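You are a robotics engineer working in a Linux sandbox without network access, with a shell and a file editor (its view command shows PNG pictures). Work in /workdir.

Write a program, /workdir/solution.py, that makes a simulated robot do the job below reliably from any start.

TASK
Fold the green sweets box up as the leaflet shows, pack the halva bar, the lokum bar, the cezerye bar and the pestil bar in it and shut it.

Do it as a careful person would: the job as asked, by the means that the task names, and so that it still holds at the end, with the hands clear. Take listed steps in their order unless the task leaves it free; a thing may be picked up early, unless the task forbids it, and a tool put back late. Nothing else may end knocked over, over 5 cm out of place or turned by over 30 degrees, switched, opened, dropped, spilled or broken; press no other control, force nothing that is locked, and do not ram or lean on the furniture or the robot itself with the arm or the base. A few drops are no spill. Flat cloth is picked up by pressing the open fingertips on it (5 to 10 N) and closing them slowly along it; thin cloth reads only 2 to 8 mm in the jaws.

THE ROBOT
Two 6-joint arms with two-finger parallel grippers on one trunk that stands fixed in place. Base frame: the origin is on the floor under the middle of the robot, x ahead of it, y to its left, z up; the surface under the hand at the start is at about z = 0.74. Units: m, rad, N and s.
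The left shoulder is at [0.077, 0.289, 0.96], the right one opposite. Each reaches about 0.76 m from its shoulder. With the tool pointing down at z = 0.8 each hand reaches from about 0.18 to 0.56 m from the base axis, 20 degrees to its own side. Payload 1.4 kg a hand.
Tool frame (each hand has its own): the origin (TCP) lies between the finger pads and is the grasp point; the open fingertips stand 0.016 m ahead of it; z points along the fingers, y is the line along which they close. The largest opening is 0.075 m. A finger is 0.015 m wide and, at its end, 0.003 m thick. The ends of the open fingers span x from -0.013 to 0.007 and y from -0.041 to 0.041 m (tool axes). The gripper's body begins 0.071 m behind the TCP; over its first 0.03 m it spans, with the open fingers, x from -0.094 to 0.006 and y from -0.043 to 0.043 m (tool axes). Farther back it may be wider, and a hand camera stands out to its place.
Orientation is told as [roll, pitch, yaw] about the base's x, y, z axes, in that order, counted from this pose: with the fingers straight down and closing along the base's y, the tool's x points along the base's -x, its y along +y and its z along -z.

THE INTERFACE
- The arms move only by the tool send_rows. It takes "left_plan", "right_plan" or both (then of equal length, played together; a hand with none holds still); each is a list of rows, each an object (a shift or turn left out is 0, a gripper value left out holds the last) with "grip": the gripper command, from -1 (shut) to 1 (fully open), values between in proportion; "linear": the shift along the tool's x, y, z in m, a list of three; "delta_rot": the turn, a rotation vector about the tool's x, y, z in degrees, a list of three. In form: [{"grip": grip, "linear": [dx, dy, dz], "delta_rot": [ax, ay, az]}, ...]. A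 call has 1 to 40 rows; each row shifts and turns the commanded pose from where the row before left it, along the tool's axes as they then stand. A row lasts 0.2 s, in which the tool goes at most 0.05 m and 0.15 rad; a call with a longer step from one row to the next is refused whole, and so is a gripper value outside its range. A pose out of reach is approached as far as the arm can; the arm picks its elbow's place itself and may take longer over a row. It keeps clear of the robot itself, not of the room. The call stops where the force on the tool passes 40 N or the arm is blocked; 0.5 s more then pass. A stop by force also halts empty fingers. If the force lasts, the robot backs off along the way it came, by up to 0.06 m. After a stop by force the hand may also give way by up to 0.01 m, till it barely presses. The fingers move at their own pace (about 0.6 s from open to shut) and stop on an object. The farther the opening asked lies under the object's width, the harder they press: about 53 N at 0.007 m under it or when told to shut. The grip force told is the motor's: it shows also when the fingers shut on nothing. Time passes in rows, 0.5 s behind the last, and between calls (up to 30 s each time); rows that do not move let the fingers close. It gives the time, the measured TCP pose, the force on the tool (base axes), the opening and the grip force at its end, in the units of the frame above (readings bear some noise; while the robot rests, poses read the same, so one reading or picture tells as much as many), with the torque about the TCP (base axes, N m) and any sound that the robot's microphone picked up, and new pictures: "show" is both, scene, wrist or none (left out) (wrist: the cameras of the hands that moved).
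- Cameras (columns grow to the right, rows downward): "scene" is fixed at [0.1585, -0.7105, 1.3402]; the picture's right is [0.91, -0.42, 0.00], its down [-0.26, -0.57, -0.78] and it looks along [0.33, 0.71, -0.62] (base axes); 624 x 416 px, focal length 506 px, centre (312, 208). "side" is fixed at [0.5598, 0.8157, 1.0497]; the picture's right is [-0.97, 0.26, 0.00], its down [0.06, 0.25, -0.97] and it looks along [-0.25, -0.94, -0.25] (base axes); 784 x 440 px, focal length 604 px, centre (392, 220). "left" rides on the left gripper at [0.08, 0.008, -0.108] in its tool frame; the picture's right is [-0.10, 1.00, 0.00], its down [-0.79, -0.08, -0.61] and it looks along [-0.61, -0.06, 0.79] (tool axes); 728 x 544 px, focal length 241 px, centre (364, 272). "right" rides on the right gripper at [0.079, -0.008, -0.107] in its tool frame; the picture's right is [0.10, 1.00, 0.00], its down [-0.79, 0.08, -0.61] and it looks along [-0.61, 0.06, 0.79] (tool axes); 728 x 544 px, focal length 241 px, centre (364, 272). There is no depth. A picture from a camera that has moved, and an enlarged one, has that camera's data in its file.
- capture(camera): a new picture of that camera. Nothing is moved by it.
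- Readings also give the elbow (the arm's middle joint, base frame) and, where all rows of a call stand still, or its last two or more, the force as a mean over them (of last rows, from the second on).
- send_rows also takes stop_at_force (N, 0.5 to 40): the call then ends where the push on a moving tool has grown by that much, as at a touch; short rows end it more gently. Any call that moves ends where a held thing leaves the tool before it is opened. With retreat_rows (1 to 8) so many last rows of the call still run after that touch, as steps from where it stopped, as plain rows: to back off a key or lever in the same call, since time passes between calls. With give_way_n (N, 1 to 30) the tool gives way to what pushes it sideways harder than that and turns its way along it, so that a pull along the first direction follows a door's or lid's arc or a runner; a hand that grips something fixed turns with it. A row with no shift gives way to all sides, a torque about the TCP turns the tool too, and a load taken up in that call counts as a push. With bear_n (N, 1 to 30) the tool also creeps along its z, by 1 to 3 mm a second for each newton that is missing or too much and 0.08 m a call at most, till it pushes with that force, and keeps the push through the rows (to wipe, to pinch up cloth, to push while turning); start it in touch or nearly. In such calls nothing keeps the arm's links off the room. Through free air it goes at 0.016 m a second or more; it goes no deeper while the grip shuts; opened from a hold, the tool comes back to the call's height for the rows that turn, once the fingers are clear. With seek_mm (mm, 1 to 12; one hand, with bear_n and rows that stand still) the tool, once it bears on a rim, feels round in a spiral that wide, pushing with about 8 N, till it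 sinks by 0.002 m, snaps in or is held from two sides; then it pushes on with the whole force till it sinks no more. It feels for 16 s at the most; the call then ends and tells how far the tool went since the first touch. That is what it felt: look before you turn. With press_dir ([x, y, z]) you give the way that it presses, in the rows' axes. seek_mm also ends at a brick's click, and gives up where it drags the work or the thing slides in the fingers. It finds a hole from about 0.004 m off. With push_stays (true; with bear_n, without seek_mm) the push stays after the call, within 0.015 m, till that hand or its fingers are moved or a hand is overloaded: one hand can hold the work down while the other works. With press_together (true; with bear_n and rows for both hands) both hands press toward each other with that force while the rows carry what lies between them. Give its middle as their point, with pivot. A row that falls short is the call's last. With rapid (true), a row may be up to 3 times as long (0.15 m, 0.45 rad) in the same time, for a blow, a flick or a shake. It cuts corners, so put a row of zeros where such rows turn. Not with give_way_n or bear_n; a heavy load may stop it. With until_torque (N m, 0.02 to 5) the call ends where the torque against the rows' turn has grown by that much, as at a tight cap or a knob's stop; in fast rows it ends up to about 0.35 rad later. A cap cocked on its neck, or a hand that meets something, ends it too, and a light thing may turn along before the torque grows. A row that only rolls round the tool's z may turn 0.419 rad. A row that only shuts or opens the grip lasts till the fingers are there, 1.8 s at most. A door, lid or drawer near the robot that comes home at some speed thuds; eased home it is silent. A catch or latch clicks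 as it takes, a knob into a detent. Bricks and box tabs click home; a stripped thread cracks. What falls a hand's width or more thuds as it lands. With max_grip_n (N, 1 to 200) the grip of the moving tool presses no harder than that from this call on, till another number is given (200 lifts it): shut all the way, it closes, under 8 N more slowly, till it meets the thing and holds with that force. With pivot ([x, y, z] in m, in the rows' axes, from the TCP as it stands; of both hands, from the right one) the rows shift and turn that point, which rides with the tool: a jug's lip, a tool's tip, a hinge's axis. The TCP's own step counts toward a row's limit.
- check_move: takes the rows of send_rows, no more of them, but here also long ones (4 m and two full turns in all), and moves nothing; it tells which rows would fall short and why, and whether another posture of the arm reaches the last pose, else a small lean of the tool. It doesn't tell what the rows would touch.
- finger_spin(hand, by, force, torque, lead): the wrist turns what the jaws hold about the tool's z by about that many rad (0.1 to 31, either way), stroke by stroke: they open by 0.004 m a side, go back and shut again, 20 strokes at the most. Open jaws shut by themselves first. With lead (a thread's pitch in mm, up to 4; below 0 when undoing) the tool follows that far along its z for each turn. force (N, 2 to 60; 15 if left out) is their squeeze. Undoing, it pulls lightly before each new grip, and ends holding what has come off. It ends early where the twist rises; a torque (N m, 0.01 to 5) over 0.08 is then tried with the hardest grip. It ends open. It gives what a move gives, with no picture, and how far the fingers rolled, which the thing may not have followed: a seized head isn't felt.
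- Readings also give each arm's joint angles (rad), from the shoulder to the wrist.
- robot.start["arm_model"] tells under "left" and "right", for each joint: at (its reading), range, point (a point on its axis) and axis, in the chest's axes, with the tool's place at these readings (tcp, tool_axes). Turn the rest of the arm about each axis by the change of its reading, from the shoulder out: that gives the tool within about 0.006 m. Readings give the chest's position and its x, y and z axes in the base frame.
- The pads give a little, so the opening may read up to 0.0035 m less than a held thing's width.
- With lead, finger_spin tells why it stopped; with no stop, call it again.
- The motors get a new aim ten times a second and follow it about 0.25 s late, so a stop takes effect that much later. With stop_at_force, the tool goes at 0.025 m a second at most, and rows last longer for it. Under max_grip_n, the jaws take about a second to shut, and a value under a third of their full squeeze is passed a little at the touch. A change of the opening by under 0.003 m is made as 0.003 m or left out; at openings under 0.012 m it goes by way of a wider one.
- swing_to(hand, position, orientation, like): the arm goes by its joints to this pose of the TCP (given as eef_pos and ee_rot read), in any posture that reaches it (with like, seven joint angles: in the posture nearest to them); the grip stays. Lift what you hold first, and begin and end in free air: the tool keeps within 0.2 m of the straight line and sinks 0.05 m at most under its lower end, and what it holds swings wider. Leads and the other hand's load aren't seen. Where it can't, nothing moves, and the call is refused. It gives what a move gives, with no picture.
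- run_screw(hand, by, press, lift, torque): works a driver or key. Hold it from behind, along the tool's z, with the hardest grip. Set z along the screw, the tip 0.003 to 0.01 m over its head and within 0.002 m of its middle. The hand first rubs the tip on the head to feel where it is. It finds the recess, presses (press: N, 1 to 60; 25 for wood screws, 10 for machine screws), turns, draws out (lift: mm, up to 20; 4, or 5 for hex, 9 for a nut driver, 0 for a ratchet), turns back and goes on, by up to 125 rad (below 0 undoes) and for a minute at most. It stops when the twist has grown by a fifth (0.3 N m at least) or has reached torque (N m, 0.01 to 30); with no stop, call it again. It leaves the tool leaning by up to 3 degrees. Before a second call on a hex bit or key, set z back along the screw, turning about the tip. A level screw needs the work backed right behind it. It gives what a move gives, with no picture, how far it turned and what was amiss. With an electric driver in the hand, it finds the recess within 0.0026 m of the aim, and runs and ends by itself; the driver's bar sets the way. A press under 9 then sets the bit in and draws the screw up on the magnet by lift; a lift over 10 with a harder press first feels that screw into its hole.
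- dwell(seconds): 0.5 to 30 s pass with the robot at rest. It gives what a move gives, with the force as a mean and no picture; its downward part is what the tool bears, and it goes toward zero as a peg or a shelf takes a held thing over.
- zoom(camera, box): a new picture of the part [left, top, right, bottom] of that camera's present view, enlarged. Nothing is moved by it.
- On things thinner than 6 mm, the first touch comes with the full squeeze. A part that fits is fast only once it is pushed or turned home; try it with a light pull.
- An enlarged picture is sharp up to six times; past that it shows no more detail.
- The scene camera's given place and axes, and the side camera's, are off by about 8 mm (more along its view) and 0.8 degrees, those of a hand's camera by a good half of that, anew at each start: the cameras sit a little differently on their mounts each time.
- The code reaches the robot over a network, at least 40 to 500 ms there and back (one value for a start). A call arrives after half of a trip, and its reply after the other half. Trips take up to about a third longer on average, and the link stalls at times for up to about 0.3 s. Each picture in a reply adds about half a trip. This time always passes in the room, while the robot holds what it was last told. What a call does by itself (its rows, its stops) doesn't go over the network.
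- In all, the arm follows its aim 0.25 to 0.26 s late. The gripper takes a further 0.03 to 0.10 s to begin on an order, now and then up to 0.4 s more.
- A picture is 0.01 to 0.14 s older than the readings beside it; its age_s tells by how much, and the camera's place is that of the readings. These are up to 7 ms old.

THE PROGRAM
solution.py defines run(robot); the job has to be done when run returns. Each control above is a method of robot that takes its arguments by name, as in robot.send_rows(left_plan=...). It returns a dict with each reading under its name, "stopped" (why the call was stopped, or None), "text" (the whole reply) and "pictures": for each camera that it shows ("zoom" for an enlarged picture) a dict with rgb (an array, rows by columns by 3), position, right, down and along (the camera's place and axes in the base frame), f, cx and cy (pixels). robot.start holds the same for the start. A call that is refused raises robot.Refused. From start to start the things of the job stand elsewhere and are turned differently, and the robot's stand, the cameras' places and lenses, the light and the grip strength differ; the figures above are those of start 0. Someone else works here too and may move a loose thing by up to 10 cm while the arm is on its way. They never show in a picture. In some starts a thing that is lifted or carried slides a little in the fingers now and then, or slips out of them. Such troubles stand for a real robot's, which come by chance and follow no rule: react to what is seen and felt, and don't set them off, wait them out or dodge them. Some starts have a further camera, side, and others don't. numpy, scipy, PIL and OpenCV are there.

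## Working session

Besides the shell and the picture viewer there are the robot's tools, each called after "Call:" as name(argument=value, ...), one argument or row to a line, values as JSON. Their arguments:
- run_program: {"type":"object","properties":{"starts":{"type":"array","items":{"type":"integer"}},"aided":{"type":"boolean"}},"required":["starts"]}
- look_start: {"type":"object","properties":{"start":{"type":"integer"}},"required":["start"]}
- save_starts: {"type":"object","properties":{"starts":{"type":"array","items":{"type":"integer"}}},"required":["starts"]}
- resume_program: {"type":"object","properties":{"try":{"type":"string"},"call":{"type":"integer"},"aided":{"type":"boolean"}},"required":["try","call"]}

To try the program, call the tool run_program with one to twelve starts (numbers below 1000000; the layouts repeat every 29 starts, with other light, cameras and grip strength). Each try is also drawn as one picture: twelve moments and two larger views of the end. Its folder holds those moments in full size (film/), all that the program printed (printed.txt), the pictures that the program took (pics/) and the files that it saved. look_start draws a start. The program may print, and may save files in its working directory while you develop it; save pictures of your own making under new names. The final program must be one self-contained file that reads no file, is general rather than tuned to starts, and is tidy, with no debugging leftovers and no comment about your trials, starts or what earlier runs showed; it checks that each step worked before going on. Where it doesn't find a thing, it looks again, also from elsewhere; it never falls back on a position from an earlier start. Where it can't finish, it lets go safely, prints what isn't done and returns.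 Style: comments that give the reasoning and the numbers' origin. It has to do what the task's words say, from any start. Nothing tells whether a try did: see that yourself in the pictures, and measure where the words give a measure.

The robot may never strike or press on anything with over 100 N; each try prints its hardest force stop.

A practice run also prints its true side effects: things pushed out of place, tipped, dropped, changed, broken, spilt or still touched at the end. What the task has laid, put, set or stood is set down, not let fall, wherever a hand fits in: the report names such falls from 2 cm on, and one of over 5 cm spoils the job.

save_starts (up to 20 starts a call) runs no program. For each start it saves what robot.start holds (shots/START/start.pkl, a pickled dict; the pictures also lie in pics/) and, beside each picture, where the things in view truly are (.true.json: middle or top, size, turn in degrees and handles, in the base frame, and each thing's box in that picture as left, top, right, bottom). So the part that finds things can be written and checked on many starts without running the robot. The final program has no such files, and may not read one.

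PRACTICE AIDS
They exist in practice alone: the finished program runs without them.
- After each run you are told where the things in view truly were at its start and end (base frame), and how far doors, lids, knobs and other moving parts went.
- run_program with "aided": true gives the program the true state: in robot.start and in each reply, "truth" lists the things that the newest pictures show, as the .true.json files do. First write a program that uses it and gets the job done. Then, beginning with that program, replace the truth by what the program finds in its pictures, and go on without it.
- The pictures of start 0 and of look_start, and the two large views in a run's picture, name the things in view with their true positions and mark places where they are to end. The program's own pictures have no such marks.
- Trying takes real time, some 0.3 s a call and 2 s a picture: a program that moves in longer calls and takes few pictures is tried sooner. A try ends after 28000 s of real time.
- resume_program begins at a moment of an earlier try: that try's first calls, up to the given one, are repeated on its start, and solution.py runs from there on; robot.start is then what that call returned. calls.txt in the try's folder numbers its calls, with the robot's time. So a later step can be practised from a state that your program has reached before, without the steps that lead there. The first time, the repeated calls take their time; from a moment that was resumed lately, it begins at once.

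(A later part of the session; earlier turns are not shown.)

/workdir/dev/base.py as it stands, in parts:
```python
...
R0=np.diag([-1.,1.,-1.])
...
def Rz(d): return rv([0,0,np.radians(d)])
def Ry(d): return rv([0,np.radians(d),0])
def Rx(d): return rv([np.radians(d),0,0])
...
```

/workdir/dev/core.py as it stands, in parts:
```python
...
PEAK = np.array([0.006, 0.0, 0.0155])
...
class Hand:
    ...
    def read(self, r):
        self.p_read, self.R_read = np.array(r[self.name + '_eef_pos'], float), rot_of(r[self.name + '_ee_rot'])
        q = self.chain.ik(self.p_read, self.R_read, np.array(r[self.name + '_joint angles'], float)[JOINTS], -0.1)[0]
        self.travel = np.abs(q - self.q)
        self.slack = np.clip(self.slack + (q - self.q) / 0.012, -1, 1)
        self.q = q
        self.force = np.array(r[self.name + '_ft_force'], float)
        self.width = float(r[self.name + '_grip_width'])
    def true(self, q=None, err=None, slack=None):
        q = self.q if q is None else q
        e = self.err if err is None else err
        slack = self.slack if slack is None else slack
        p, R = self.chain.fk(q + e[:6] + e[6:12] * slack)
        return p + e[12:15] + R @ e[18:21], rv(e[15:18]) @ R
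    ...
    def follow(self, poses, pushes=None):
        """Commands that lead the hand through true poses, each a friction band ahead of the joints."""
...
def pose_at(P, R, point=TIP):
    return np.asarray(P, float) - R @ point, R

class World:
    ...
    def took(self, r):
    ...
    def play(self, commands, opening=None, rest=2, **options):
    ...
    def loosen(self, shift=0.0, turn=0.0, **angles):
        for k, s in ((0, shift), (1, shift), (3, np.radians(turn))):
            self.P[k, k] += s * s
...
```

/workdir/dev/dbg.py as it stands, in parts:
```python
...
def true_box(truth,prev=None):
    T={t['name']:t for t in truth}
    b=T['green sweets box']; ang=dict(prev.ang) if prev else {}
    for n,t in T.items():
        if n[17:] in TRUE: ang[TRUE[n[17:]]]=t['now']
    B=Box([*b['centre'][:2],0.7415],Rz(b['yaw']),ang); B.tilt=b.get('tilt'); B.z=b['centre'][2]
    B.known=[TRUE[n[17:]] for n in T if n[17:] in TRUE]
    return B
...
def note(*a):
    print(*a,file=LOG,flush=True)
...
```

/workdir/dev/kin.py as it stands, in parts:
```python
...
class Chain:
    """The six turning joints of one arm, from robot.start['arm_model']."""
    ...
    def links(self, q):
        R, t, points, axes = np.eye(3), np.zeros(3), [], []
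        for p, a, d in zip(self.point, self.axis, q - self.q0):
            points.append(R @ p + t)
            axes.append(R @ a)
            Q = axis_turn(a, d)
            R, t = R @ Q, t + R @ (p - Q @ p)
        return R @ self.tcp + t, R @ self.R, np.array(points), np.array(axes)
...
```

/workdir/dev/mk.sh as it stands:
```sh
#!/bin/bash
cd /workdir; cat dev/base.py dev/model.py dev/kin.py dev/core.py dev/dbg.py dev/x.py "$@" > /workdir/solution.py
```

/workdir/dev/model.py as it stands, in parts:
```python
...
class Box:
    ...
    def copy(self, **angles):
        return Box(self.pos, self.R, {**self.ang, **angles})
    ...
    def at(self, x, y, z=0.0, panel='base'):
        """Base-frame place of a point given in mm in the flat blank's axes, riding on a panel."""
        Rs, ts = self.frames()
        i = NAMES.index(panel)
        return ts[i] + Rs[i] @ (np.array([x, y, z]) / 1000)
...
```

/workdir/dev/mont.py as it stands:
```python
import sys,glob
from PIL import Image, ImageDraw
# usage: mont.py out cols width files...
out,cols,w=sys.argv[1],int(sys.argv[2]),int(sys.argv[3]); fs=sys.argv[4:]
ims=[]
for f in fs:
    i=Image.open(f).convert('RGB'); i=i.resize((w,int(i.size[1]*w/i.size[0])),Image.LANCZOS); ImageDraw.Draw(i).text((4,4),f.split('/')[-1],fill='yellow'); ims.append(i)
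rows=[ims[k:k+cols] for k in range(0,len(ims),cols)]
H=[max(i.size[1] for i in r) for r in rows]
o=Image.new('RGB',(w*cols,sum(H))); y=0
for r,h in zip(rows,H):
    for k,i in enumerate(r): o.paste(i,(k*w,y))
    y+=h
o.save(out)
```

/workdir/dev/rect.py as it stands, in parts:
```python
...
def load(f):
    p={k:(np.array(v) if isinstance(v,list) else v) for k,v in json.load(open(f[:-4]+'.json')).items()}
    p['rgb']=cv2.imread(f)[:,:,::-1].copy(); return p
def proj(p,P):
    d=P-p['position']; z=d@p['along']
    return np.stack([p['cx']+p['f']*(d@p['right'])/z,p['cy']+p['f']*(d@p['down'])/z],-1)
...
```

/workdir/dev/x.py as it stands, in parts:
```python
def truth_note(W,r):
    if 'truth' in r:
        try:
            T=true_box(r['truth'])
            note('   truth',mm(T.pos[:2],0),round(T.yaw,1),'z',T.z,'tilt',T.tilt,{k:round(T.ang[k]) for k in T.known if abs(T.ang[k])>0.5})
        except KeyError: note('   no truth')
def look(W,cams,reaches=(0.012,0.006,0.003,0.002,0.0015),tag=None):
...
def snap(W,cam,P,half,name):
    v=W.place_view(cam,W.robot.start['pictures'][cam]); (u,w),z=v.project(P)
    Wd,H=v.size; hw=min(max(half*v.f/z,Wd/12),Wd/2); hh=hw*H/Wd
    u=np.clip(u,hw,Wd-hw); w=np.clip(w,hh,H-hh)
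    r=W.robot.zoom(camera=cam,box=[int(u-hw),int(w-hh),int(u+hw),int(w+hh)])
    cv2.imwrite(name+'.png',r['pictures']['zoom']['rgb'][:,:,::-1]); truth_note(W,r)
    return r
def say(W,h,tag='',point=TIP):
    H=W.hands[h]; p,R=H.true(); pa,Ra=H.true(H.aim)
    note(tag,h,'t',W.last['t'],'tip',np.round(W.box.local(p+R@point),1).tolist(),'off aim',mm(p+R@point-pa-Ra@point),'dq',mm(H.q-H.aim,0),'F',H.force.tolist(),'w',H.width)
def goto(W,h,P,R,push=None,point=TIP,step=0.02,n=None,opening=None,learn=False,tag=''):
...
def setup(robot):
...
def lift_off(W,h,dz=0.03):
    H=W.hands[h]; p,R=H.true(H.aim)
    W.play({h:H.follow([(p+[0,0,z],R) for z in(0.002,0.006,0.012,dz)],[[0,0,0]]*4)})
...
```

View /tmp/m.png

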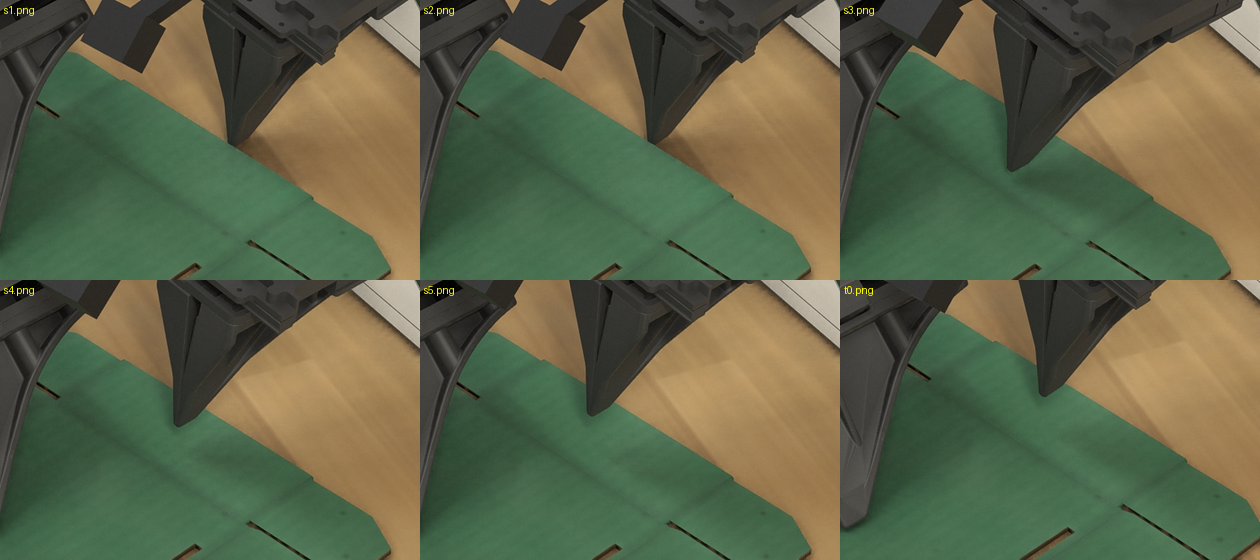

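```bash
cd /workdir; cat > dev/e8.py <<'EOF'
def hold(W,h,x,y,R,F=12):
    H=W.hands[h]
    goto(W,h,W.box.at(x,y,50),R,opening=0,learn=True); look(W,[h])
    goto(W,h,W.box.at(x,y,12),R,learn=True)
    goto(W,h,W.box.at(x,y,2),R,push=[0,0,-F],step=0.004,tag='hold'); W.loosen(0.003,1)
def ang(W,n):
    r=W.robot.capture(camera='scene'); T=true_box(r['truth']); return T.ang[n]
def run(robot):
    W=setup(robot); B=lambda: W.box
    goto(W,'right',B().at(100,-120,120),B().R@R0,learn=True)
    hold(W,'left',5,5,B().R@Rx(-45)@Rz(-10)@R0,14)
    h='right'; H=W.hands[h]; pt=PEAK; y=-10
    ex=B().R[:,0]; ez=np.array([0,0,1.])
    for trial,(tilt,N) in enumerate(((3,6),(8,6),(0,9))):
        R=B().R@Ry(-tilt)@R0
        goto(W,h,B().at(150,y,30),R,point=pt,opening=0,push=[0,0,0],learn=True); W.loosen(0.003,1); look(W,[h,'scene'])
        goto(W,h,B().at(149,y,-1.5),R,point=pt,push=[0,0,-3],step=0.008,tag='down')
        goto(W,h,B().at(141.5,y,-1.5),R,point=pt,push=-N*ex-3*ez,n=4,tag='edge')
        snap(W,'scene',B().at(135,y,5),0.03,f's{trial}_0')
        poses,pushes=[],[]
        for a in (4,9,15,22,30,40,50,60):
            c,s=np.cos(np.radians(a)),np.sin(np.radians(a))
            poses.append(pose_at(B().at(96.5+45*c,y,45*s-1.5),R,pt)); pushes.append(-N*(ex*c+ez*s)+1.0*(ez*c-ex*s))
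        W.play({h:H.follow(poses,pushes)},rest=1); say(W,h,'arc',pt)
        snap(W,'scene',B().at(125,y,20),0.05,f's{trial}_1')
        if ang(W,'side+')>20: break
    goto(W,h,B().at(135,y,45),R,point=pt,push=[0,0,0],step=0.01)
    goto(W,h,B().at(155,y,20),R,point=pt,step=0.02,tag='away')
    snap(W,'scene',B().at(110,y,10),0.08,f'u')
    goto(W,h,B().at(150,y,5),R,point=pt,step=0.02,tag='away')
    for k,(x,z) in enumerate(((97,25),(80,28),(65,22),(60,12),(62,7))):
        goto(W,h,B().at(120,y,15),R,point=pt,step=0.01)
        goto(W,h,B().at(x,y,z),R,point=pt,push=[0,0,0],step=0.01,tag=f'x{x}')
        snap(W,'scene',B().at(110,y,10),0.08,f't{k}')
        goto(W,h,B().at(x+15,y,32),R,point=pt,step=0.01)
        goto(W,h,B().at(150,y,20),R,point=pt,step=0.02,tag='away')
        snap(W,'scene',B().at(110,y,10),0.08,f'u{k}')
    W.took(robot.dwell(seconds=20)); truth_note(W,robot.capture(camera='scene'))
EOF
dev/mk.sh dev/e8.py
```

```text
(no output)
```

Call:
run_program(
  starts=[0],
  aided=true,
)

```text
start 0: the program ran to its end; ended at 101 s after 70 calls; force stops 0; side effects: gb box is still touched; picture: runs/012_start0/film.png
truly, at the start (base frame, m): green sweets box middle [0.334, -0.073, 0.741], turned 21.0 degrees; halva bar middle [0.301, 0.329, 0.749], turned 162.0 degrees; green sweets box inside top [0.333, -0.072, 0.743], turned 21.0 degrees; lokum bar middle [0.517, 0.267, 0.749], turned -113.0 degrees; cezerye bar middle [0.25, -0.306, 0.749], turned 104.0 degrees; pestil bar middle [0.412, -0.285, 0.749], turned 25.0 degrees; green sweets box lid middle [0.272, 0.089, 0.741], turned to -0.0 degrees (shut 90.0, open 0.0); green sweets box wall top middle [0.374, -0.181, 0.741], turned to -0.0 degrees (shut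 90.0, open 0.0); green sweets box inner wall middle [0.383, -0.205, 0.741], turned to 0.0 degrees (shut 90.0, open 0.0); green sweets box right lid wing middle [0.373, 0.13, 0.741], turned to 0.0 degrees (shut 90.0, open 0.0); green sweets box front wall middle [0.365, -0.157, 0.741], turned to -0.0 degrees (shut 90.0, open 0.0); green sweets box left front ear middle [0.255, -0.201, 0.741], turned to -0.0 degrees (shut 90.0, open 0.0); green sweets box lid flap middle [0.244, 0.163, 0.741], turned to 0.0 degrees (shut 90.0, open 0.0); green sweets box back wall middle [0.302, 0.01, 0.741], turned to -0.0 degrees (shut 90.0, open 0.0); green sweets box right back ear middle [0.413, 0.052, 0.741], turned to 0.0 degrees (shut 90.0, open 0.0); green sweets box left side middle [0.222, -0.116, 0.741], turned to 0.0 degrees (shut 90.0, open 0.0)
truly, at the end (base frame, m): green sweets box middle [0.334, -0.077, 0.741], turned 21.0 degrees; halva bar middle [0.301, 0.329, 0.749], turned 162.0 degrees; green sweets box inside top [0.334, -0.075, 0.743], turned 21.0 degrees; lokum bar middle [0.517, 0.267, 0.749], turned -113.0 degrees; cezerye bar middle [0.25, -0.306, 0.749], turned 104.0 degrees; pestil bar middle [0.412, -0.285, 0.749], turned 25.0 degrees; green sweets box right side middle [0.446, -0.034, 0.742], turned to 0.0 degrees (shut 90.0, open 0.0); green sweets box back wall middle [0.302, 0.006, 0.741], turned to 0.0 degrees (shut 90.0, open 0.0); green sweets box right front ear middle [0.478, -0.12, 0.742], turned to 0.2 degrees (shut 90.0, open 0.0); green sweets box front wall middle [0.366, -0.16, 0.742], turned to 0.0 degrees (shut 90.0, open 0.0); green sweets box right back ear middle [0.414, 0.049, 0.742], turned to 0.3 degrees (shut 90.0, open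 0.0); green sweets box left side middle [0.223, -0.12, 0.742], turned to 0.0 degrees (shut 90.0, open 0.0); green sweets box wall top middle [0.376, -0.184, 0.742], turned to -0.0 degrees (shut 90.0, open 0.0); green sweets box left back ear middle [0.191, -0.037, 0.742], turned to 0.0 degrees (shut 90.0, open 0.0); green sweets box lid middle [0.272, 0.085, 0.741], turned to -0.0 degrees (shut 90.0, open 0.0); green sweets box inner wall middle [0.385, -0.208, 0.742], turned to -0.0 degrees (shut 90.0, open 0.0)
truly, parts that move: green sweets box lid turns from 90 (shut) to 0 (open) degrees: -0 at the start, -0 to -0 on the way, -0 at the end; green sweets box wall top turns from 90 (shut) to 0 (open) degrees: -0 at the start, -0 to -0 on the way, -0 at the end; green sweets box inner wall turns from 90 (shut) to 0 (open) degrees: 0 at the start, 0 to 0 on the way, -0 at the end; green sweets box right lid wing turns from 90 (shut) to 0 (open) degrees: 0 at the start, 0 to 0 on the way, 0 at the end; green sweets box front wall turns from 90 (shut) to 0 (open) degrees: -0 at the start, -0 to -0 on the way, 0 at the end; green sweets box left front ear turns from 90 (shut) to 0 (open) degrees: -0 at the start, -0 to -0 on the way, -0 at the end; green sweets box lid flap turns from 90 (shut) to 0 (open) degrees: 0 at the start, 0 to 0 on the way, 0 at the end; green sweets box back wall turns from 90 (shut) to 0 (open) degrees: -0 at the start, -0 to -0 on the way, 0 at the end
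```

```bash
cd /workdir; R=$(ls -d runs/* | tail -1); grep -v '^ right' $R/log.txt | cut -c1-200 | tail -n +10; python3 dev/mont.py /tmp/m.png 4 330 $R/s?_?.png $R/u.png $R/t[0-4].png $R/u[0-4].png
```

```text
out of reach right [ 0.485 -0.038  0.799] 0.006
out of reach right [ 0.486 -0.023  0.787] 0.014
look ['right', 'scene'] (306, 508) [337.0, -71.0, 741.4] 21.1 {}
   truth [334.0, -74.0] 21.0 z 0.741 tilt 0 {}
out of reach right [ 0.483 -0.027  0.762] 0.004
out of reach right [ 0.484 -0.025  0.756] 0.004
down right t 15.4 tip [140.2, -15.9, 1.7] off aim [0.1, -4.9, 3.5] dq [-8.0, -97.0, 186.0, -79.0, -0.0, -7.0] F [-3.5, -4.3, 8.8] w 0.0
edge right t 17.3 tip [141.1, -15.2, 2.7] off aim [-0.1, -6.1, 2.9] dq [-8.0, -126.0, 248.0, -110.0, 5.0, -7.0] F [2.9, -1.3, 9.4] w 0.0
   truth [334.0, -74.0] 21.0 z 0.741 tilt 0 {}
out of reach right [ 0.468 -0.031  0.785] 0.011
arc right t 19.9 tip [72.2, -19.5, 24.9] off aim [-40.0, -25.8, -12.9] dq [0.0, 37.0, 29.0, 127.0, -1.0, -7.0] F [7.5, 3.9, -2.2] w 0.0
   truth [334.0, -74.0] 21.0 z 0.741 tilt 0 {'side+': 1}
look ['right', 'scene'] (293, 499) [337.5, -71.5, 741.4] 20.9 {}
   truth [334.0, -74.0] 21.0 z 0.741 tilt 0 {'side+': 1}
down right t 23.8 tip [132.4, -9.8, 0.2] off aim [-16.1, -5.5, 1.0] dq [8.0, 16.0, -27.0, 82.0, -2.0, -1.0] F [-2.8, 0.0, 10.6] w 0.0
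edge right t 25.7 tip [124.0, -9.5, 2.7] off aim [-16.9, -5.3, 4.0] dq [8.0, -9.0, 8.0, 62.0, -5.0, -3.0] F [9.9, 6.3, 4.1] w 0.0
   truth [334.0, -74.0] 21.0 z 0.741 tilt 0 {}
arc right t 28.3 tip [73.1, -19.4, 18.9] off aim [-38.7, -24.5, -18.9] dq [-1.0, 45.0, 23.0, 115.0, -6.0, -6.0] F [9.1, 4.7, -1.5] w 0.0
   truth [334.0, -75.0] 21.0 z 0.741 tilt 0 {}
out of reach right [ 0.487 -0.025  0.787] 0.019
look ['right', 'scene'] (307, 509) [336.8, -72.3, 741.4] 21.1 {}
   truth [334.0, -75.0] 21.0 z 0.741 tilt 0 {}
out of reach right [ 0.478 -0.03   0.767] 0.01
out of reach right [ 0.482 -0.028  0.761] 0.016
out of reach right [ 0.485 -0.026  0.755] 0.02
down right t 32.4 tip [133.3, -14.0, 4.7] off aim [0.2, -0.1, 7.5] dq [1.0, -111.0, 196.0, -90.0, 3.0, -3.0] F [-4.7, -1.2, 7.1] w 0.0
out of reach right [ 0.475 -0.032  0.755] 0.005
out of reach right [ 0.476 -0.03   0.755] 0.005
out of reach right [ 0.478 -0.028  0.755] 0.014
edge right t 34.4 tip [133.5, -11.4, 5.4] off aim [2.3, 1.7, 7.7] dq [1.0, -136.0, 245.0, -121.0, 1.0, -4.0] F [5.7, 1.4, 4.9] w 0.0
   truth [334.0, -75.0] 21.0 z 0.741 tilt 0 {}
out of reach right [ 0.478 -0.028  0.759] 0.013
out of reach right [ 0.478 -0.029  0.762] 0.013
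out of reach right [ 0.477 -0.029  0.767] 0.012
out of reach right [ 0.475 -0.03   0.772] 0.004
out of reach right [ 0.472 -0.031  0.778] 0.007
arc right t 36.9 tip [69.7, -14.0, 16.7] off aim [-44.9, -21.2, -20.7] dq [5.0, 67.0, 17.0, 128.0, -23.0, -3.0] F [10.1, 5.0, -1.8] w 0.0
   truth [334.0, -75.0] 21.0 z 0.741 tilt 0 {}
out of reach right [ 0.472 -0.031  0.802] 0.041
out of reach right [ 0.486 -0.024  0.786] 0.005
out of reach right [ 0.491 -0.024  0.777] 0.023
away right t 40.4 tip [135.3, -9.8, 14.3] off aim [-3.1, 1.0, -0.3] dq [4.0, -173.0, 355.0, -181.0, -2.0, -1.0] F [-3.9, -3.8, 1.4] w 0.0
   truth [334.0, -75.0] 21.0 z 0.741 tilt 0 {}
out of reach right [ 0.486 -0.025  0.762] 0.021
away right t 41.8 tip [136.7, -9.3, 5.6] off aim [2.1, 5.1, 2.8] dq [6.0, -150.0, 292.0, -163.0, -1.0, 0.0] F [-6.1, -3.3, 2.5] w 0.0
out of reach right [ 0.458 -0.036  0.772] 0.011
x97 right t 45.4 tip [87.9, -15.2, 22.7] off aim [-6.9, -7.6, -2.3] dq [-5.0, 16.0, -12.0, 41.0, 1.0, -5.0] F [6.8, 3.6, -1.6] w 0.0
   truth [334.0, -75.0] 21.0 z 0.741 tilt 0 {}
out of reach right [ 0.486 -0.025  0.777] 0.023
away right t 48.6 tip [132.2, -14.0, 15.0] off aim [0.6, -1.2, -2.6] dq [0.0, -111.0, 236.0, -128.0, 6.0, -5.0] F [-4.5, -1.7, 1.2] w 0.0
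   truth [334.0, -75.0] 21.0 z 0.741 tilt 0 {}
out of reach right [ 0.464 -0.035  0.773] 0.011
out of reach right [ 0.459 -0.034  0.772] 0.013
x80 right t 52.6 tip [73.4, -14.2, 26.9] off aim [-4.7, -6.2, -1.1] dq [-5.0, 8.0, -3.0, 27.0, 3.0, -0.0] F [8.6, 4.5, -1.8] w 0.0
   truth [334.0, -76.0] 21.0 z 0.741 tilt 0 {}
out of reach right [ 0.486 -0.025  0.777] 0.014
away right t 56.0 tip [134.4, -13.6, 12.4] off aim [-3.4, -3.5, -4.9] dq [-0.0, -151.0, 331.0, -164.0, 6.0, 0.0] F [0.9, 1.9, 0.3] w 0.0
   truth [334.0, -76.0] 21.0 z 0.741 tilt 0 {}
out of reach right [ 0.467 -0.034  0.773] 0.008
out of reach right [ 0.458 -0.034  0.77 ] 0.013
x65 right t 60.2 tip [57.3, -14.5, 20.5] off aim [-5.6, -6.8, -1.5] dq [-4.0, 4.0, 7.0, 21.0, 3.0, -5.0] F [8.4, 4.0, -1.6] w 0.0
   truth [334.0, -76.0] 21.0 z 0.741 tilt 0 {}
out of reach right [ 0.486 -0.025  0.777] 0.014
away right t 63.8 tip [139.6, -11.5, 16.4] off aim [0.4, 0.6, -0.9] dq [4.0, -148.0, 306.0, -163.0, 8.0, -3.0] F [-7.1, -3.8, 2.0] w 0.0
   truth [334.0, -76.0] 21.0 z 0.741 tilt 0 {}
out of reach right [ 0.467 -0.034  0.773] 0.008
out of reach right [ 0.459 -0.034  0.768] 0.013
x60 right t 68.2 tip [51.9, -13.8, 11.4] off aim [-6.3, -6.3, -0.6] dq [-2.0, 8.0, -4.0, 33.0, 4.0, -1.0] F [7.6, 4.6, -2.5] w 0.0
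   truth [334.0, -76.0] 21.0 z 0.741 tilt 0 {}
out of reach right [ 0.486 -0.025  0.777] 0.023
away right t 72.0 tip [131.0, -16.7, 14.8] off aim [0.8, -3.2, -3.0] dq [0.0, -90.0, 197.0, -104.0, 17.0, -1.0] F [-5.4, -2.3, 0.6] w 0.0
   truth [334.0, -76.0] 21.0 z 0.741 tilt 0 {}
out of reach right [ 0.464 -0.036  0.773] 0.011
out of reach right [ 0.458 -0.035  0.768] 0.013
x62 right t 76.2 tip [53.8, -13.7, 5.6] off aim [-6.3, -6.4, -1.4] dq [1.0, 11.0, -6.0, 34.0, 12.0, 2.0] F [8.1, 3.6, -2.4] w 0.0
   truth [334.0, -76.0] 21.0 z 0.741 tilt 0 {}
out of reach right [ 0.486 -0.025  0.777] 0.014
away right t 80.0 tip [134.6, -16.1, 9.8] off aim [-2.8, -5.2, -7.5] dq [-3.0, -135.0, 309.0, -154.0, 9.0, -2.0] F [2.0, 1.3, 0.7] w 0.0
   truth [334.0, -76.0] 21.0 z 0.741 tilt 0 {}
   truth [334.0, -77.0] 21.0 z 0.741 tilt 0 {}
```

View /tmp/m.png

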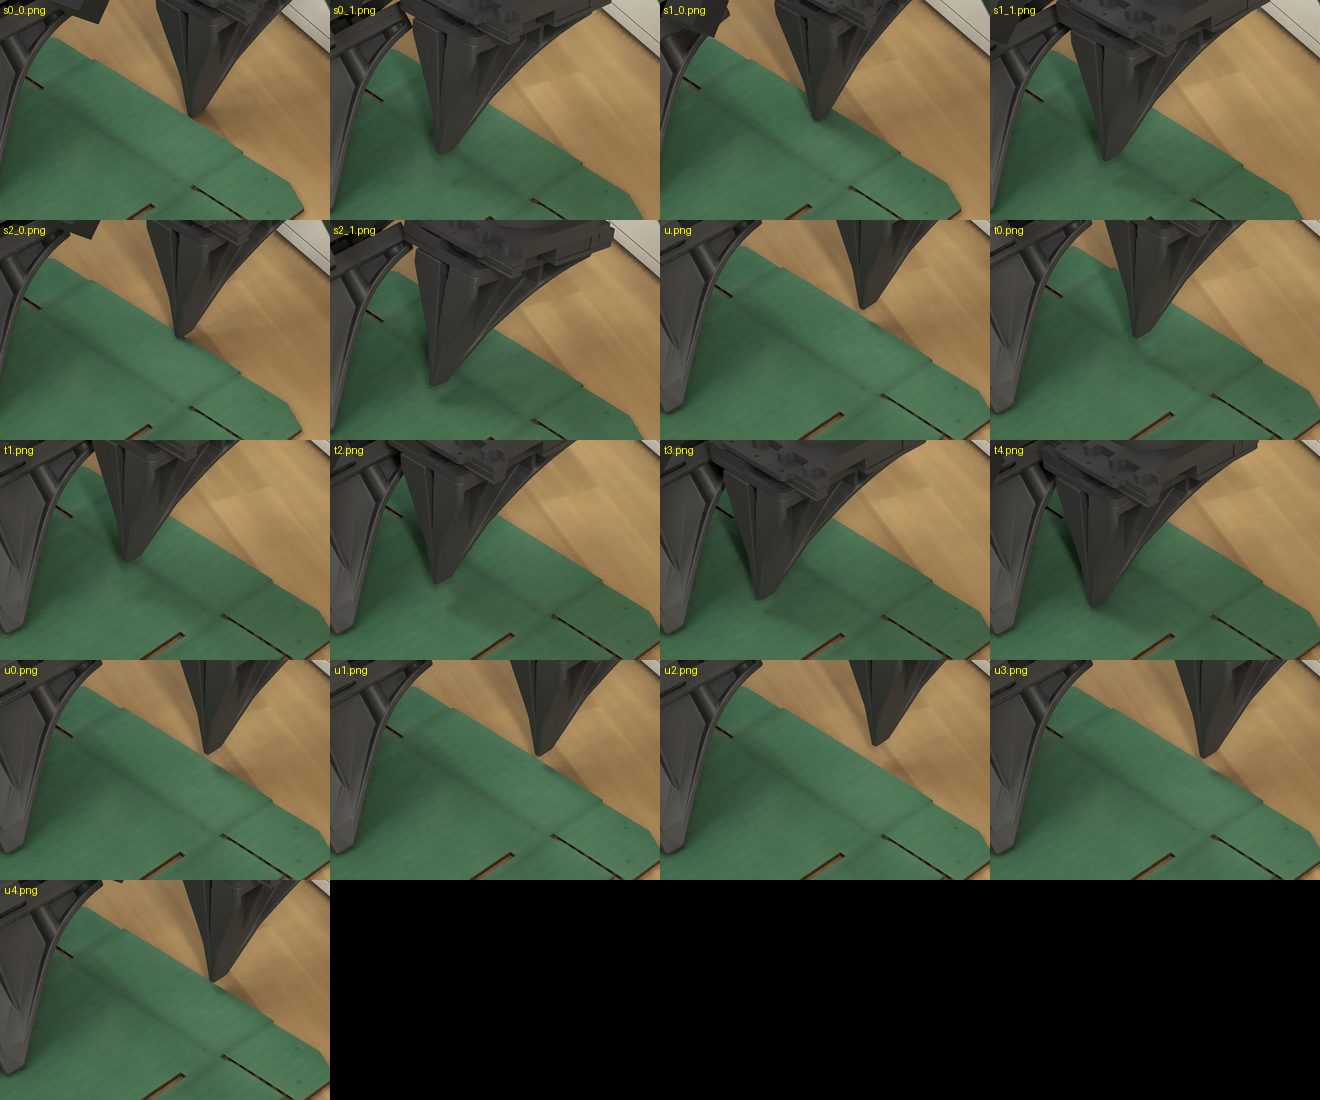

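```bash
cd /workdir; cat dev/rect.py; cat dev/mont.py; python3 - <<'EOF'
import json,glob
for s in range(29):
    T={}
    for f in glob.glob(f'shots/{s}/pics/*.true.json'):
        for t in json.load(open(f))['things']: T[t['name']]=t
    b=T['green sweets box']; l=[t for n,t in T.items() if 'leaf' in n or 'sheet' in n or 'instr' in n]
    print(s,b['centre'][:2],b['yaw'],[(t['centre'][:2],t['yaw']) for t in l],[T[n+' bar']['centre'][:2] if n+' bar' in T else None for n in('halva','lokum','cezerye','pestil')])
EOF
```

```text
import numpy as np,cv2,json,glob,sys
sys.path.insert(0,'dev')
from base import *
def load(f):
    p={k:(np.array(v) if isinstance(v,list) else v) for k,v in json.load(open(f[:-4]+'.json')).items()}
    p['rgb']=cv2.imread(f)[:,:,::-1].copy(); return p
def proj(p,P):
    d=P-p['position']; z=d@p['along']
    return np.stack([p['cx']+p['f']*(d@p['right'])/z,p['cy']+p['f']*(d@p['down'])/z],-1)
if __name__=='__main__':
    fs=sorted(glob.glob('runs/005_start4/pics/*zoom.png'))
    c=np.array([0.32,0.022,0.7416]); R=Rz(20.4)
    k=4
    xs=np.arange(-165*k,165*k)/k/1000; ys=np.arange(295*k,-185*k,-1)/k/1000
    X,Y=np.meshgrid(xs,ys); P=c+np.stack([X,Y,0*X],-1)@R.T
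    out=None
    for f in fs[:7]:
        p=load(f); print(p['f'],p['cx'],p['cy']); uv=(proj(p,P)-0.5).astype(np.float32)
        im=cv2.remap(p['rgb'],uv[...,0],uv[...,1],cv2.INTER_CUBIC)
        H,W=p['rgb'].shape[:2]
        ok=(uv[...,0]>2)&(uv[...,0]<W-3)&(uv[...,1]>2)&(uv[...,1]<H-3)
        if out is None: out=im
        else: out[ok]=im[ok]
    cv2.imwrite('pics/rect.png',out[:,:,::-1])
import sys,glob
from PIL import Image, ImageDraw
# usage: mont.py out cols width files...
out,cols,w=sys.argv[1],int(sys.argv[2]),int(sys.argv[3]); fs=sys.argv[4:]
ims=[]
for f in fs:
    i=Image.open(f).convert('RGB'); i=i.resize((w,int(i.size[1]*w/i.size[0])),Image.LANCZOS); ImageDraw.Draw(i).text((4,4),f.split('/')[-1],fill='yellow'); ims.append(i)
rows=[ims[k:k+cols] for k in range(0,len(ims),cols)]
H=[max(i.size[1] for i in r) for r in rows]
o=Image.new('RGB',(w*cols,sum(H))); y=0
for r,h in zip(rows,H):
    for k,i in enumerate(r): o.paste(i,(k*w,y))
    y+=h
o.save(out)
0 [0.334, -0.073] 21.0 [] [[0.301, 0.329], [0.517, 0.267], [0.25, -0.306], [0.412, -0.285]]
1 [0.416, 0.061] 19.0 [] [[0.291, 0.396], [0.604, 0.426], [0.277, -0.187], [0.441, -0.275]]
2 [0.333, -0.114] -28.0 [] [[0.206, 0.254], [0.515, 0.259], [0.504, -0.294], [0.396, -0.453]]
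3 [0.29, 0.01] 22.0 [] [[0.226, 0.35], [0.401, 0.345], [0.194, -0.262], [0.43, -0.252]]
4 [0.32, 0.022] 20.0 [] [[0.332, 0.346], [0.516, 0.29], [0.223, -0.355], [0.42, -0.276]]
5 [0.353, -0.021] -15.0 [] [[0.312, 0.33], [0.47, 0.328], [0.215, -0.354], [0.436, -0.33]]
6 [0.464, -0.066] -7.0 [] [[0.325, 0.258], [0.646, 0.208], [0.475, -0.354], [0.342, -0.355]]
7 [0.394, -0.186] 9.0 [] [[0.297, 0.228], [0.627, 0.201], [0.319, -0.429], [0.487, -0.405]]
8 [0.271, 0.104] 28.0 [] [[0.246, 0.457], [0.309, 0.372], [0.217, -0.242], [0.392, -0.223]]
9 [0.361, -0.109] -140.0 [] [[0.289, 0.234], [0.635, 0.156], [0.299, -0.319], [0.474, -0.473]]
10 [0.274, -0.087] 8.0 [] [[0.289, 0.244], [0.488, 0.239], [0.249, -0.402], [0.36, -0.46]]
11 [0.473, -0.054] -31.0 [] [[0.406, 0.384], [0.561, 0.328], [0.334, -0.245], [0.441, -0.326]]
12 [0.37, 0.008] 1.0 [] [[0.567, 0.266], [0.356, 0.365], [0.582, -0.415], [0.287, -0.271]]
13 [0.394, -0.13] -13.0 [] [[0.338, 0.217], [0.488, 0.262], [0.325, -0.442], [0.547, -0.359]]
14 [0.413, -0.053] -14.0 [] [[0.384, 0.423], [0.324, 0.331], [0.503, -0.273], [0.329, -0.303]]
15 [0.365, 0.065] 28.0 [] [[0.304, 0.377], [0.495, 0.341], [0.277, -0.311], [0.287, -0.205]]
16 [0.44, 0.028] 2.0 [] [[0.518, 0.425], [0.415, 0.356], [0.44, -0.282], [0.562, -0.302]]
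17 [0.371, 0.039] 6.0 [] [[0.431, 0.532], [0.4, 0.405], [0.315, -0.347], [0.201, -0.226]]
18 [0.477, 0.039] 6.0 [] [[0.52, 0.463], [0.456, 0.358], [0.442, -0.283], [0.658, -0.283]]
19 [0.434, -0.166] 13.0 [] [[0.344, 0.216], [0.306, 0.319], [0.463, -0.431], [0.662, -0.386]]
20 [0.354, -0.071] 0.0 [] [[0.273, 0.258], [0.446, 0.293], [0.25, -0.302], [0.401, -0.289]]
21 [0.339, -0.004] -11.0 [] [[0.364, 0.465], [0.552, 0.309], [0.268, -0.252], [0.49, -0.262]]
22 [0.29, 0.142] -142.0 [] [[0.202, 0.334], [0.386, 0.383], [0.193, -0.14], [0.367, -0.245]]
23 [0.358, 0.125] -167.0 [] [[0.373, 0.373], [0.224, 0.419], [0.353, -0.224], [0.193, -0.212]]
24 [0.412, -0.051] -15.0 [] [[0.478, 0.307], [0.28, 0.181], [0.381, -0.36], [0.526, -0.306]]
25 [0.417, -0.028] 2.0 [] [[0.299, 0.36], [0.394, 0.46], [0.318, -0.236], [0.51, -0.257]]
26 [0.468, 0.022] -8.0 [] [[0.643, 0.425], [0.44, 0.372], [0.331, -0.144], [0.614, -0.188]]
27 [0.332, 0.013] 3.0 [] [[0.384, 0.402], [0.575, 0.344], [0.54, -0.379], [0.318, -0.281]]
28 [0.499, 0.122] 3.0 [] [[0.384, 0.4], [0.67, 0.287], [0.38, -0.232], [0.538, -0.199]]
```

```bash
cd /workdir; cat > dev/t7.py <<'EOF'
import sys,json,glob; sys.path.insert(0,'dev')
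from rect import *
ims=[]
for s in map(int,sys.argv[2:]):
    k=0.4
    xs=np.arange(0.8,0.0,-0.001/k); ys=np.arange(0.55,-0.55,-0.001/k)
    Y,X=np.meshgrid(ys,xs); P=np.stack([X,Y,0*X+0.742],-1)
    out=np.zeros(X.shape+(3,),np.uint8)
    for c in ('side','scene','left','right'):
        p=load(f'shots/{s}/pics/000_{c}.png'); uv=(proj(p,P)-0.5).astype(np.float32)
        im=cv2.remap(p['rgb'],uv[...,0],uv[...,1],cv2.INTER_LINEAR); H,W=p['rgb'].shape[:2]
        ok=(uv[...,0]>2)&(uv[...,0]<W-3)&(uv[...,1]>2)&(uv[...,1]<H-3)&((P-p['position'])@p['along']>0.05)&(im.max(2)>70)
        if c=='left': ok&=Y>-0.1
        if c=='right': ok&=Y<0.0
        out[ok]=im[ok]
    out=out[:,:,::-1].copy()
    for x in (0.1,0.2,0.3,0.4,0.5,0.6,0.7): cv2.line(out,(0,int((0.8-x)*1000*k)),(12,int((0.8-x)*1000*k)),(0,255,255),1)
    for y in (0.3,-0.3): cv2.circle(out,(int((0.55-y)*1000*k),int((0.74)*1000*k)),int(490*k),(255,0,255),1)
    cv2.putText(out,str(s),(16,20),0,0.6,(0,255,255),2); ims.append(out)
cv2.imwrite(sys.argv[1],np.vstack([np.hstack(ims[i:i+3]) for i in range(0,len(ims),3)]))
EOF
python3 dev/t7.py /tmp/m.png 0 1 2 6 8 9 11 18 19 22 26 28
```

```text
(no output)
```

View /tmp/m.png

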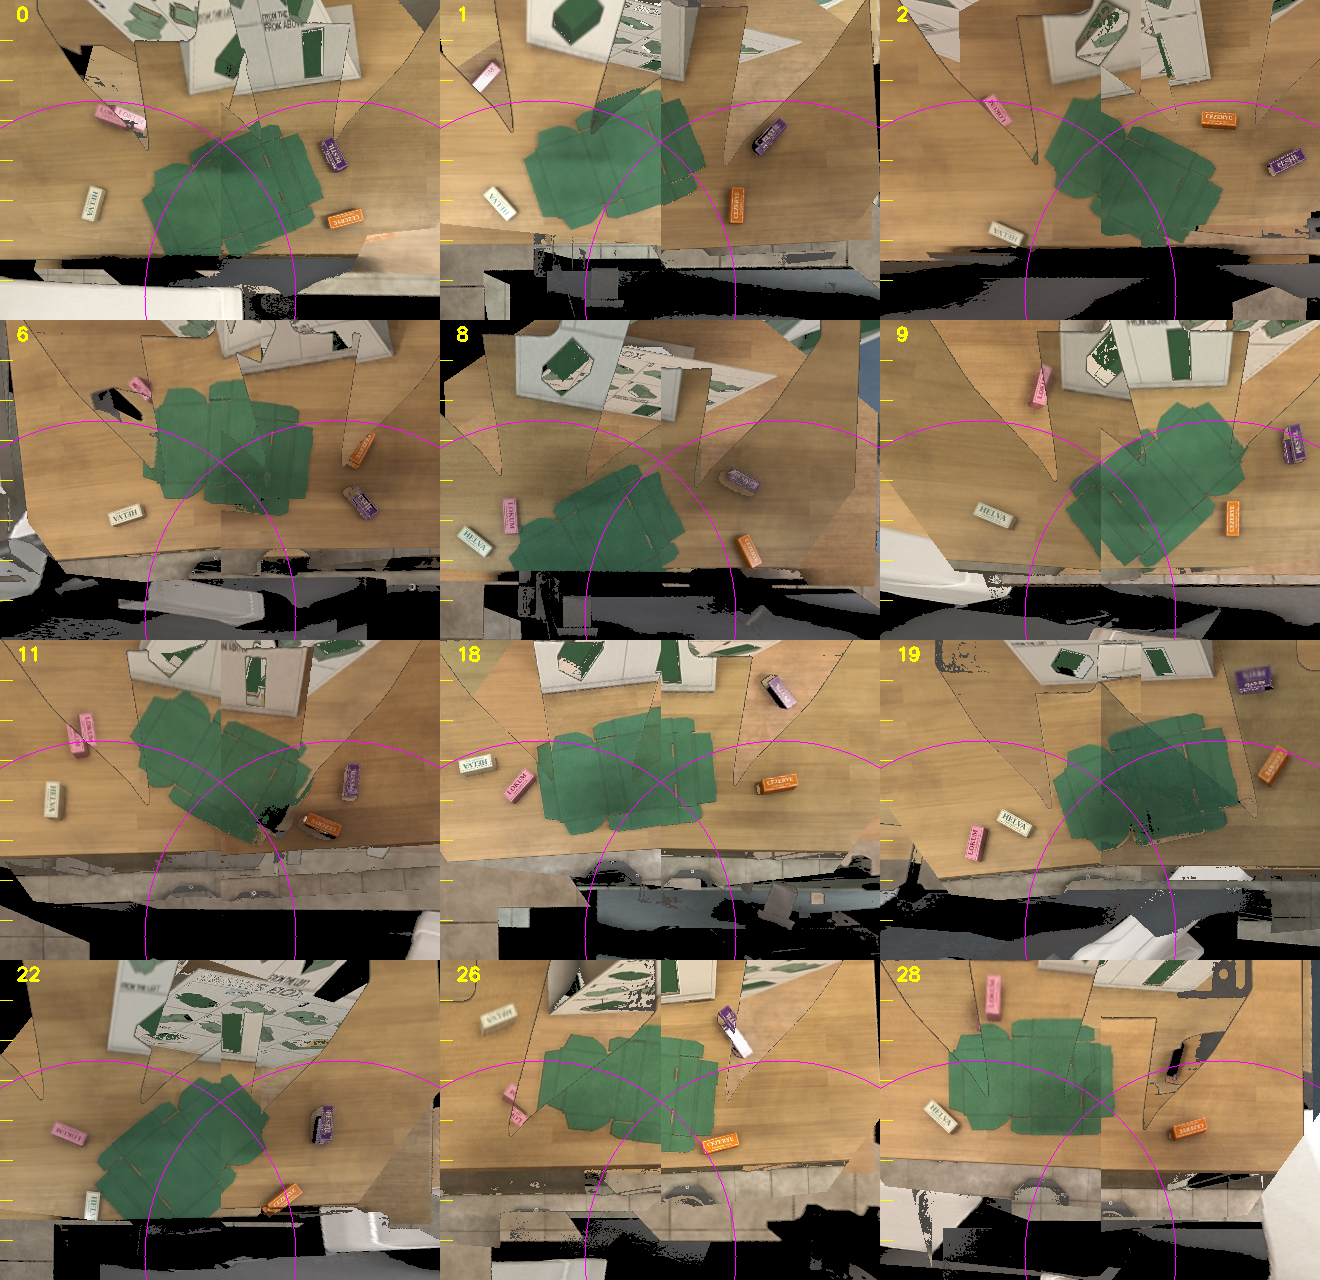

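```bash
cd /workdir; python3 - <<'EOF'
import pickle,numpy as np
np.set_printoptions(suppress=True,precision=4,linewidth=200)
import sys; sys.path.insert(0,'dev')
src=''.join(open('dev/'+f).read() for f in('base.py','model.py','kin.py')); exec(src)
for s in (0,7):
  st=pickle.load(open(f'shots/{s}/start.pkl','rb'))
  for h in('left','right'):
    c=Chain(st,h); p,R,pts,ax=c.links(np.zeros(6))
    print(s,h,'tcp',p,'R',R.round(3).tolist()); 
    if s==0: print(np.c_[pts,ax,c.lo,c.hi])
    print(st['chest position'],st['chest axes'])
EOF
```

```text
0 left tcp [0.064  0.1337 1.5431] R [[1.0, -0.0, -0.0], [-0.0, 0.0, -1.0], [0.0, 1.0, 0.0]]
[[ 0.06    0.3     0.9192  0.      0.     -1.     -2.5831  3.0194]
 [ 0.08    0.3     0.9601 -0.      1.      0.     -1.5359  2.0595]
 [ 0.08    0.3     1.2241 -0.      1.      0.      0.0349  3.0543]
 [ 0.02    0.3     1.4691 -0.      1.     -0.     -1.5359  1.5359]
 [-0.0195  0.3     1.5431 -1.      0.0001 -0.0001  0.0349  3.1067]
 [ 0.02    0.2647  1.543   0.0001  1.      0.     -2.0595  2.0595]]
[-0.0, 0.0, 0.9601] [[1.0, -0.0002, 0.0], [0.0002, 1.0, 0.0], [0.0, 0.0, 1.0]]
0 right tcp [ 0.0641 -0.1336  1.543 ] R [[1.0, -0.0, 0.0], [-0.0, -0.0, 1.0], [-0.0, -1.0, -0.0]]
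[[ 0.06   -0.3     0.9192  0.      0.      1.     -2.5831  3.0194]
 [ 0.0799 -0.3     0.9601  0.0001  1.      0.     -1.5359  2.0595]
 [ 0.08   -0.2999  1.2241  0.0001  1.      0.      0.0349  3.0543]
 [ 0.02   -0.3     1.4691  0.0001  1.      0.     -1.5359  1.5359]
 [-0.0195 -0.3     1.5431  1.     -0.0001 -0.0001  0.0349  3.1067]
 [ 0.02   -0.2647  1.5431  0.      1.     -0.0001 -2.0595  2.0595]]
[-0.0, 0.0, 0.9601] [[1.0, -0.0002, 0.0], [0.0002, 1.0, 0.0], [0.0, 0.0, 1.0]]
7 left tcp [0.0643 0.1336 1.5429] R [[1.0, 0.0, 0.0], [0.0, 0.0, -1.0], [-0.0, 1.0, 0.0]]
[0.0001, -0.0001, 0.96] [[1.0, -0.0002, 0.0], [0.0002, 1.0, 0.0], [0.0, 0.0, 1.0]]
7 right tcp [ 0.0641 -0.1338  1.5429] R [[1.0, 0.0, 0.0], [-0.0, -0.0, 1.0], [0.0, -1.0, -0.0]]
[0.0001, -0.0001, 0.96] [[1.0, -0.0002, 0.0], [0.0002, 1.0, 0.0], [0.0, 0.0, 1.0]]
```

```bash
cd /workdir; ls pics; ls runs/004_start0/pics runs/006_start20/pics runs/007_start20/pics| grep png | tr '\n' ' '; cat dev/e3.py | head -30
```

```text
a.png
f0left.png
f0right.png
f0scene.png
f12left.png
f12right.png
f12scene.png
leaf.png
m0.png
m1.png
rect.png
000_left.png 000_right.png 000_scene.png 000_side.png 003_right.png 003_scene.png 004_zoom.png 005_right.png 006_zoom.png 008_zoom.png 009_zoom.png 012_zoom.png 013_zoom.png 014_zoom.png 015_right.png 000_left.png 000_right.png 000_scene.png 000_side.png 001_zoom.png 002_zoom.png 005_right.png 008_right.png 010_right.png 013_right.png 015_right.png 018_right.png 020_right.png 022_right.png 025_right.png 027_right.png 030_right.png 032_right.png 034_right.png 037_right.png 039_right.png 041_right.png 044_right.png 046_right.png 048_right.png 051_right.png 053_right.png 055_right.png 058_right.png 060_right.png 062_right.png 065_right.png 067_right.png 070_right.png 072_right.png 075_right.png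 077_right.png 079_right.png 082_right.png 084_right.png 086_right.png 089_right.png 090_zoom.png 000_left.png 000_right.png 000_scene.png 000_side.png def run(robot):
    d=Dev(robot); S=robot.start['pictures']
    out=[]
    for h in('left','right'):
        robot.zoom(camera=h,box=[250,215,480,387])
    B=true_box(robot.start['truth'])
    d.go('left',[0.25,0.42,0.95],R0)
    rng=np.random.default_rng(0)
    h='right'
    for k in range(36):
        p=B.at(rng.uniform(-60,140),rng.uniform(-150,150),rng.uniform(70,150))
        R=Rz(rng.uniform(-60,100))@Ry(rng.uniform(-35,10))@Rx(rng.uniform(-25,25))@R0
        rows=d.rows(h,p,R,grip=1 if k<30 else -1)
        d.cmd[h]=[p,R]
        c=robot.check_move(right_plan=rows)
        if k==0: print(c)
        r=d.last=robot.send_rows(right_plan=rows,show='wrist')
        if 'out of reach' in r['text']:
            print('reach',k); d.cmd[h]=list(d.pose(h))
        out.append((d.cmd[h],{k:v for k,v in r.items() if k!='pictures'},{k:v for k,v in r['pictures'][h].items()}))
    robot.zoom(camera=h,box=[250,215,480,387])
    pickle.dump(out,open('cal.pkl','wb'))
```

```bash
cd /workdir; python3 dev/mont.py /tmp/m.png 3 440 runs/004_start0/pics/004_zoom.png runs/004_start0/pics/006_zoom.png runs/004_start0/pics/008_zoom.png runs/004_start0/pics/009_zoom.png runs/004_start0/pics/012_zoom.png runs/004_start0/pics/013_zoom.png runs/004_start0/pics/014_zoom.png runs/004_start0/pics/005_right.png pics/leaf.png
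```

```text
(no output)
```

View /tmp/m.png

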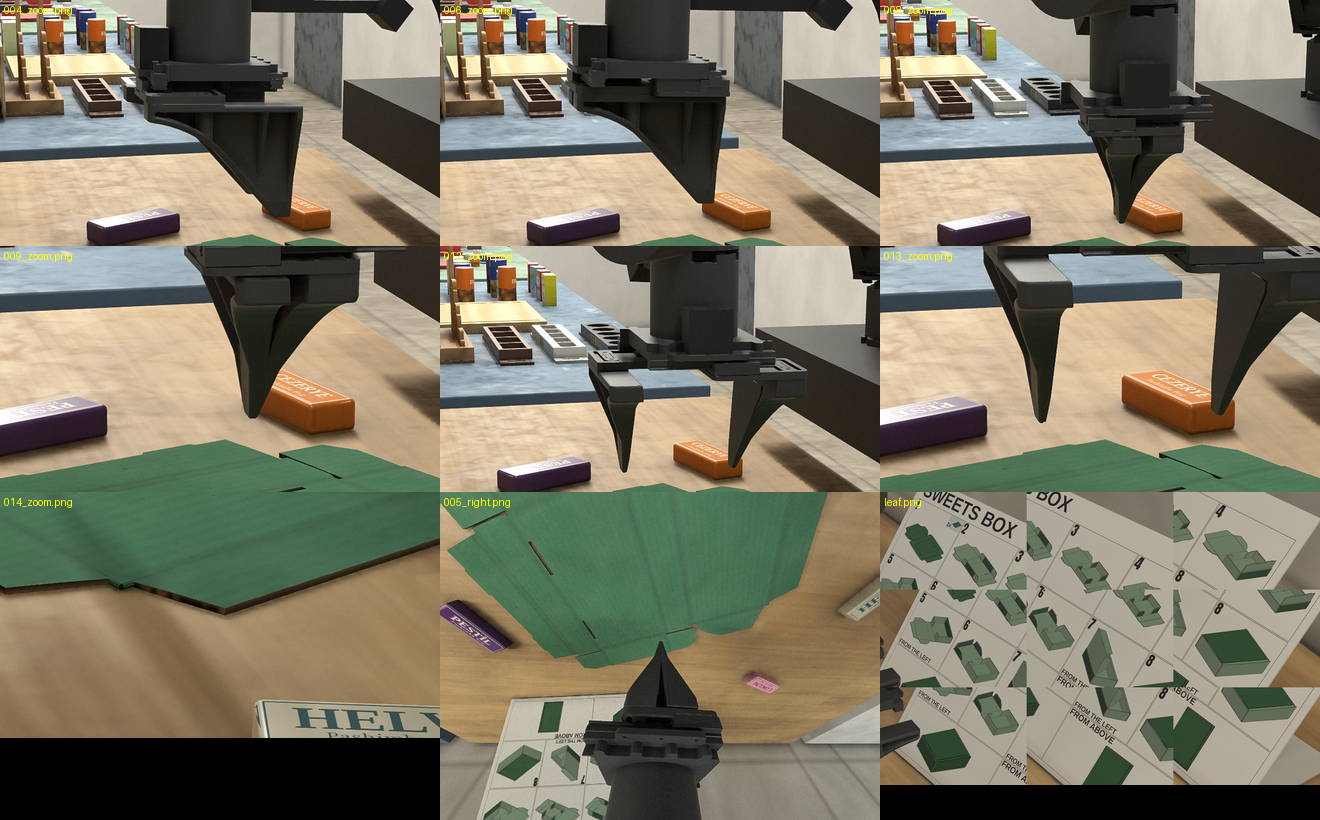

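```bash
cd /workdir; cat > dev/e9.py <<'EOF'
def ang(W,n):
    r=W.robot.capture(camera='scene'); T=true_box(r['truth']); return T.ang[n]
def run(robot):
    W=setup(robot); B=lambda: W.box
    goto(W,'left',B().at(0,230,150),B().R@R0,learn=True)
    h='right'; H=W.hands[h]; y=-10; ez=np.array([0,0,1.])
    def pose(xa,w,phi):
        R=B().R@Ry(-phi)@Rz(-90)@R0
        s=np.sign(R[:,1]@B().R[:,0])
        return pose_at(B().at(xa,y,1.5),R,np.array([0,-s*w/2000,0.016]))
    def to(p,R,**kw): goto(W,h,p,R,point=np.zeros(3),**kw)
    p,R=pose(71,75,-2.3)
    to(p+0.04*ez,R,learn=True); look(W,[h,'scene'])
    p,R=pose(71,75,-2.3); to(p+0.01*ez,R,learn=True); look(W,[h])
    p,R=pose(71,75,-2.3); to(p,R,push=[0,0,-12],step=0.004,tag='down')
    snap(W,'scene',B().at(105,y,10),0.06,'s0')
    r=W.play({},{h:0},rest=5,max_grip_n=5); note('grip',H.width,r[h+'_grip_force']); truth_note(W,r)
    snap(W,'scene',B().at(105,y,10),0.06,'s1')
    xa=141.5-H.width*1000
    for k,ths in enumerate(((4,8,12),(18,24,30),(37,44,50),(57,64,70))):
        poses=[]
        for th in ths:
            d=np.array([96.5+45*np.cos(np.radians(th))-xa,45*np.sin(np.radians(th))-3])
            poses.append(pose(xa,np.hypot(*d),np.degrees(np.arctan2(d[1],d[0]))))
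        r=W.play({h:H.follow(poses)},rest=1); say(W,h,f'th{th}'); note('grip',H.width,np.hypot(*d),r[h+'_grip_force'])
        snap(W,'scene',B().at(105,y,15),0.06,f's{k+2}')
    W.play({},{h:0.075},rest=4); snap(W,'scene',B().at(105,y,15),0.06,'s6')
    lift_off(W,h,0.06); snap(W,'scene',B().at(105,y,15),0.08,'s7')
EOF
dev/mk.sh dev/e9.py
```

```text
(no output)
```

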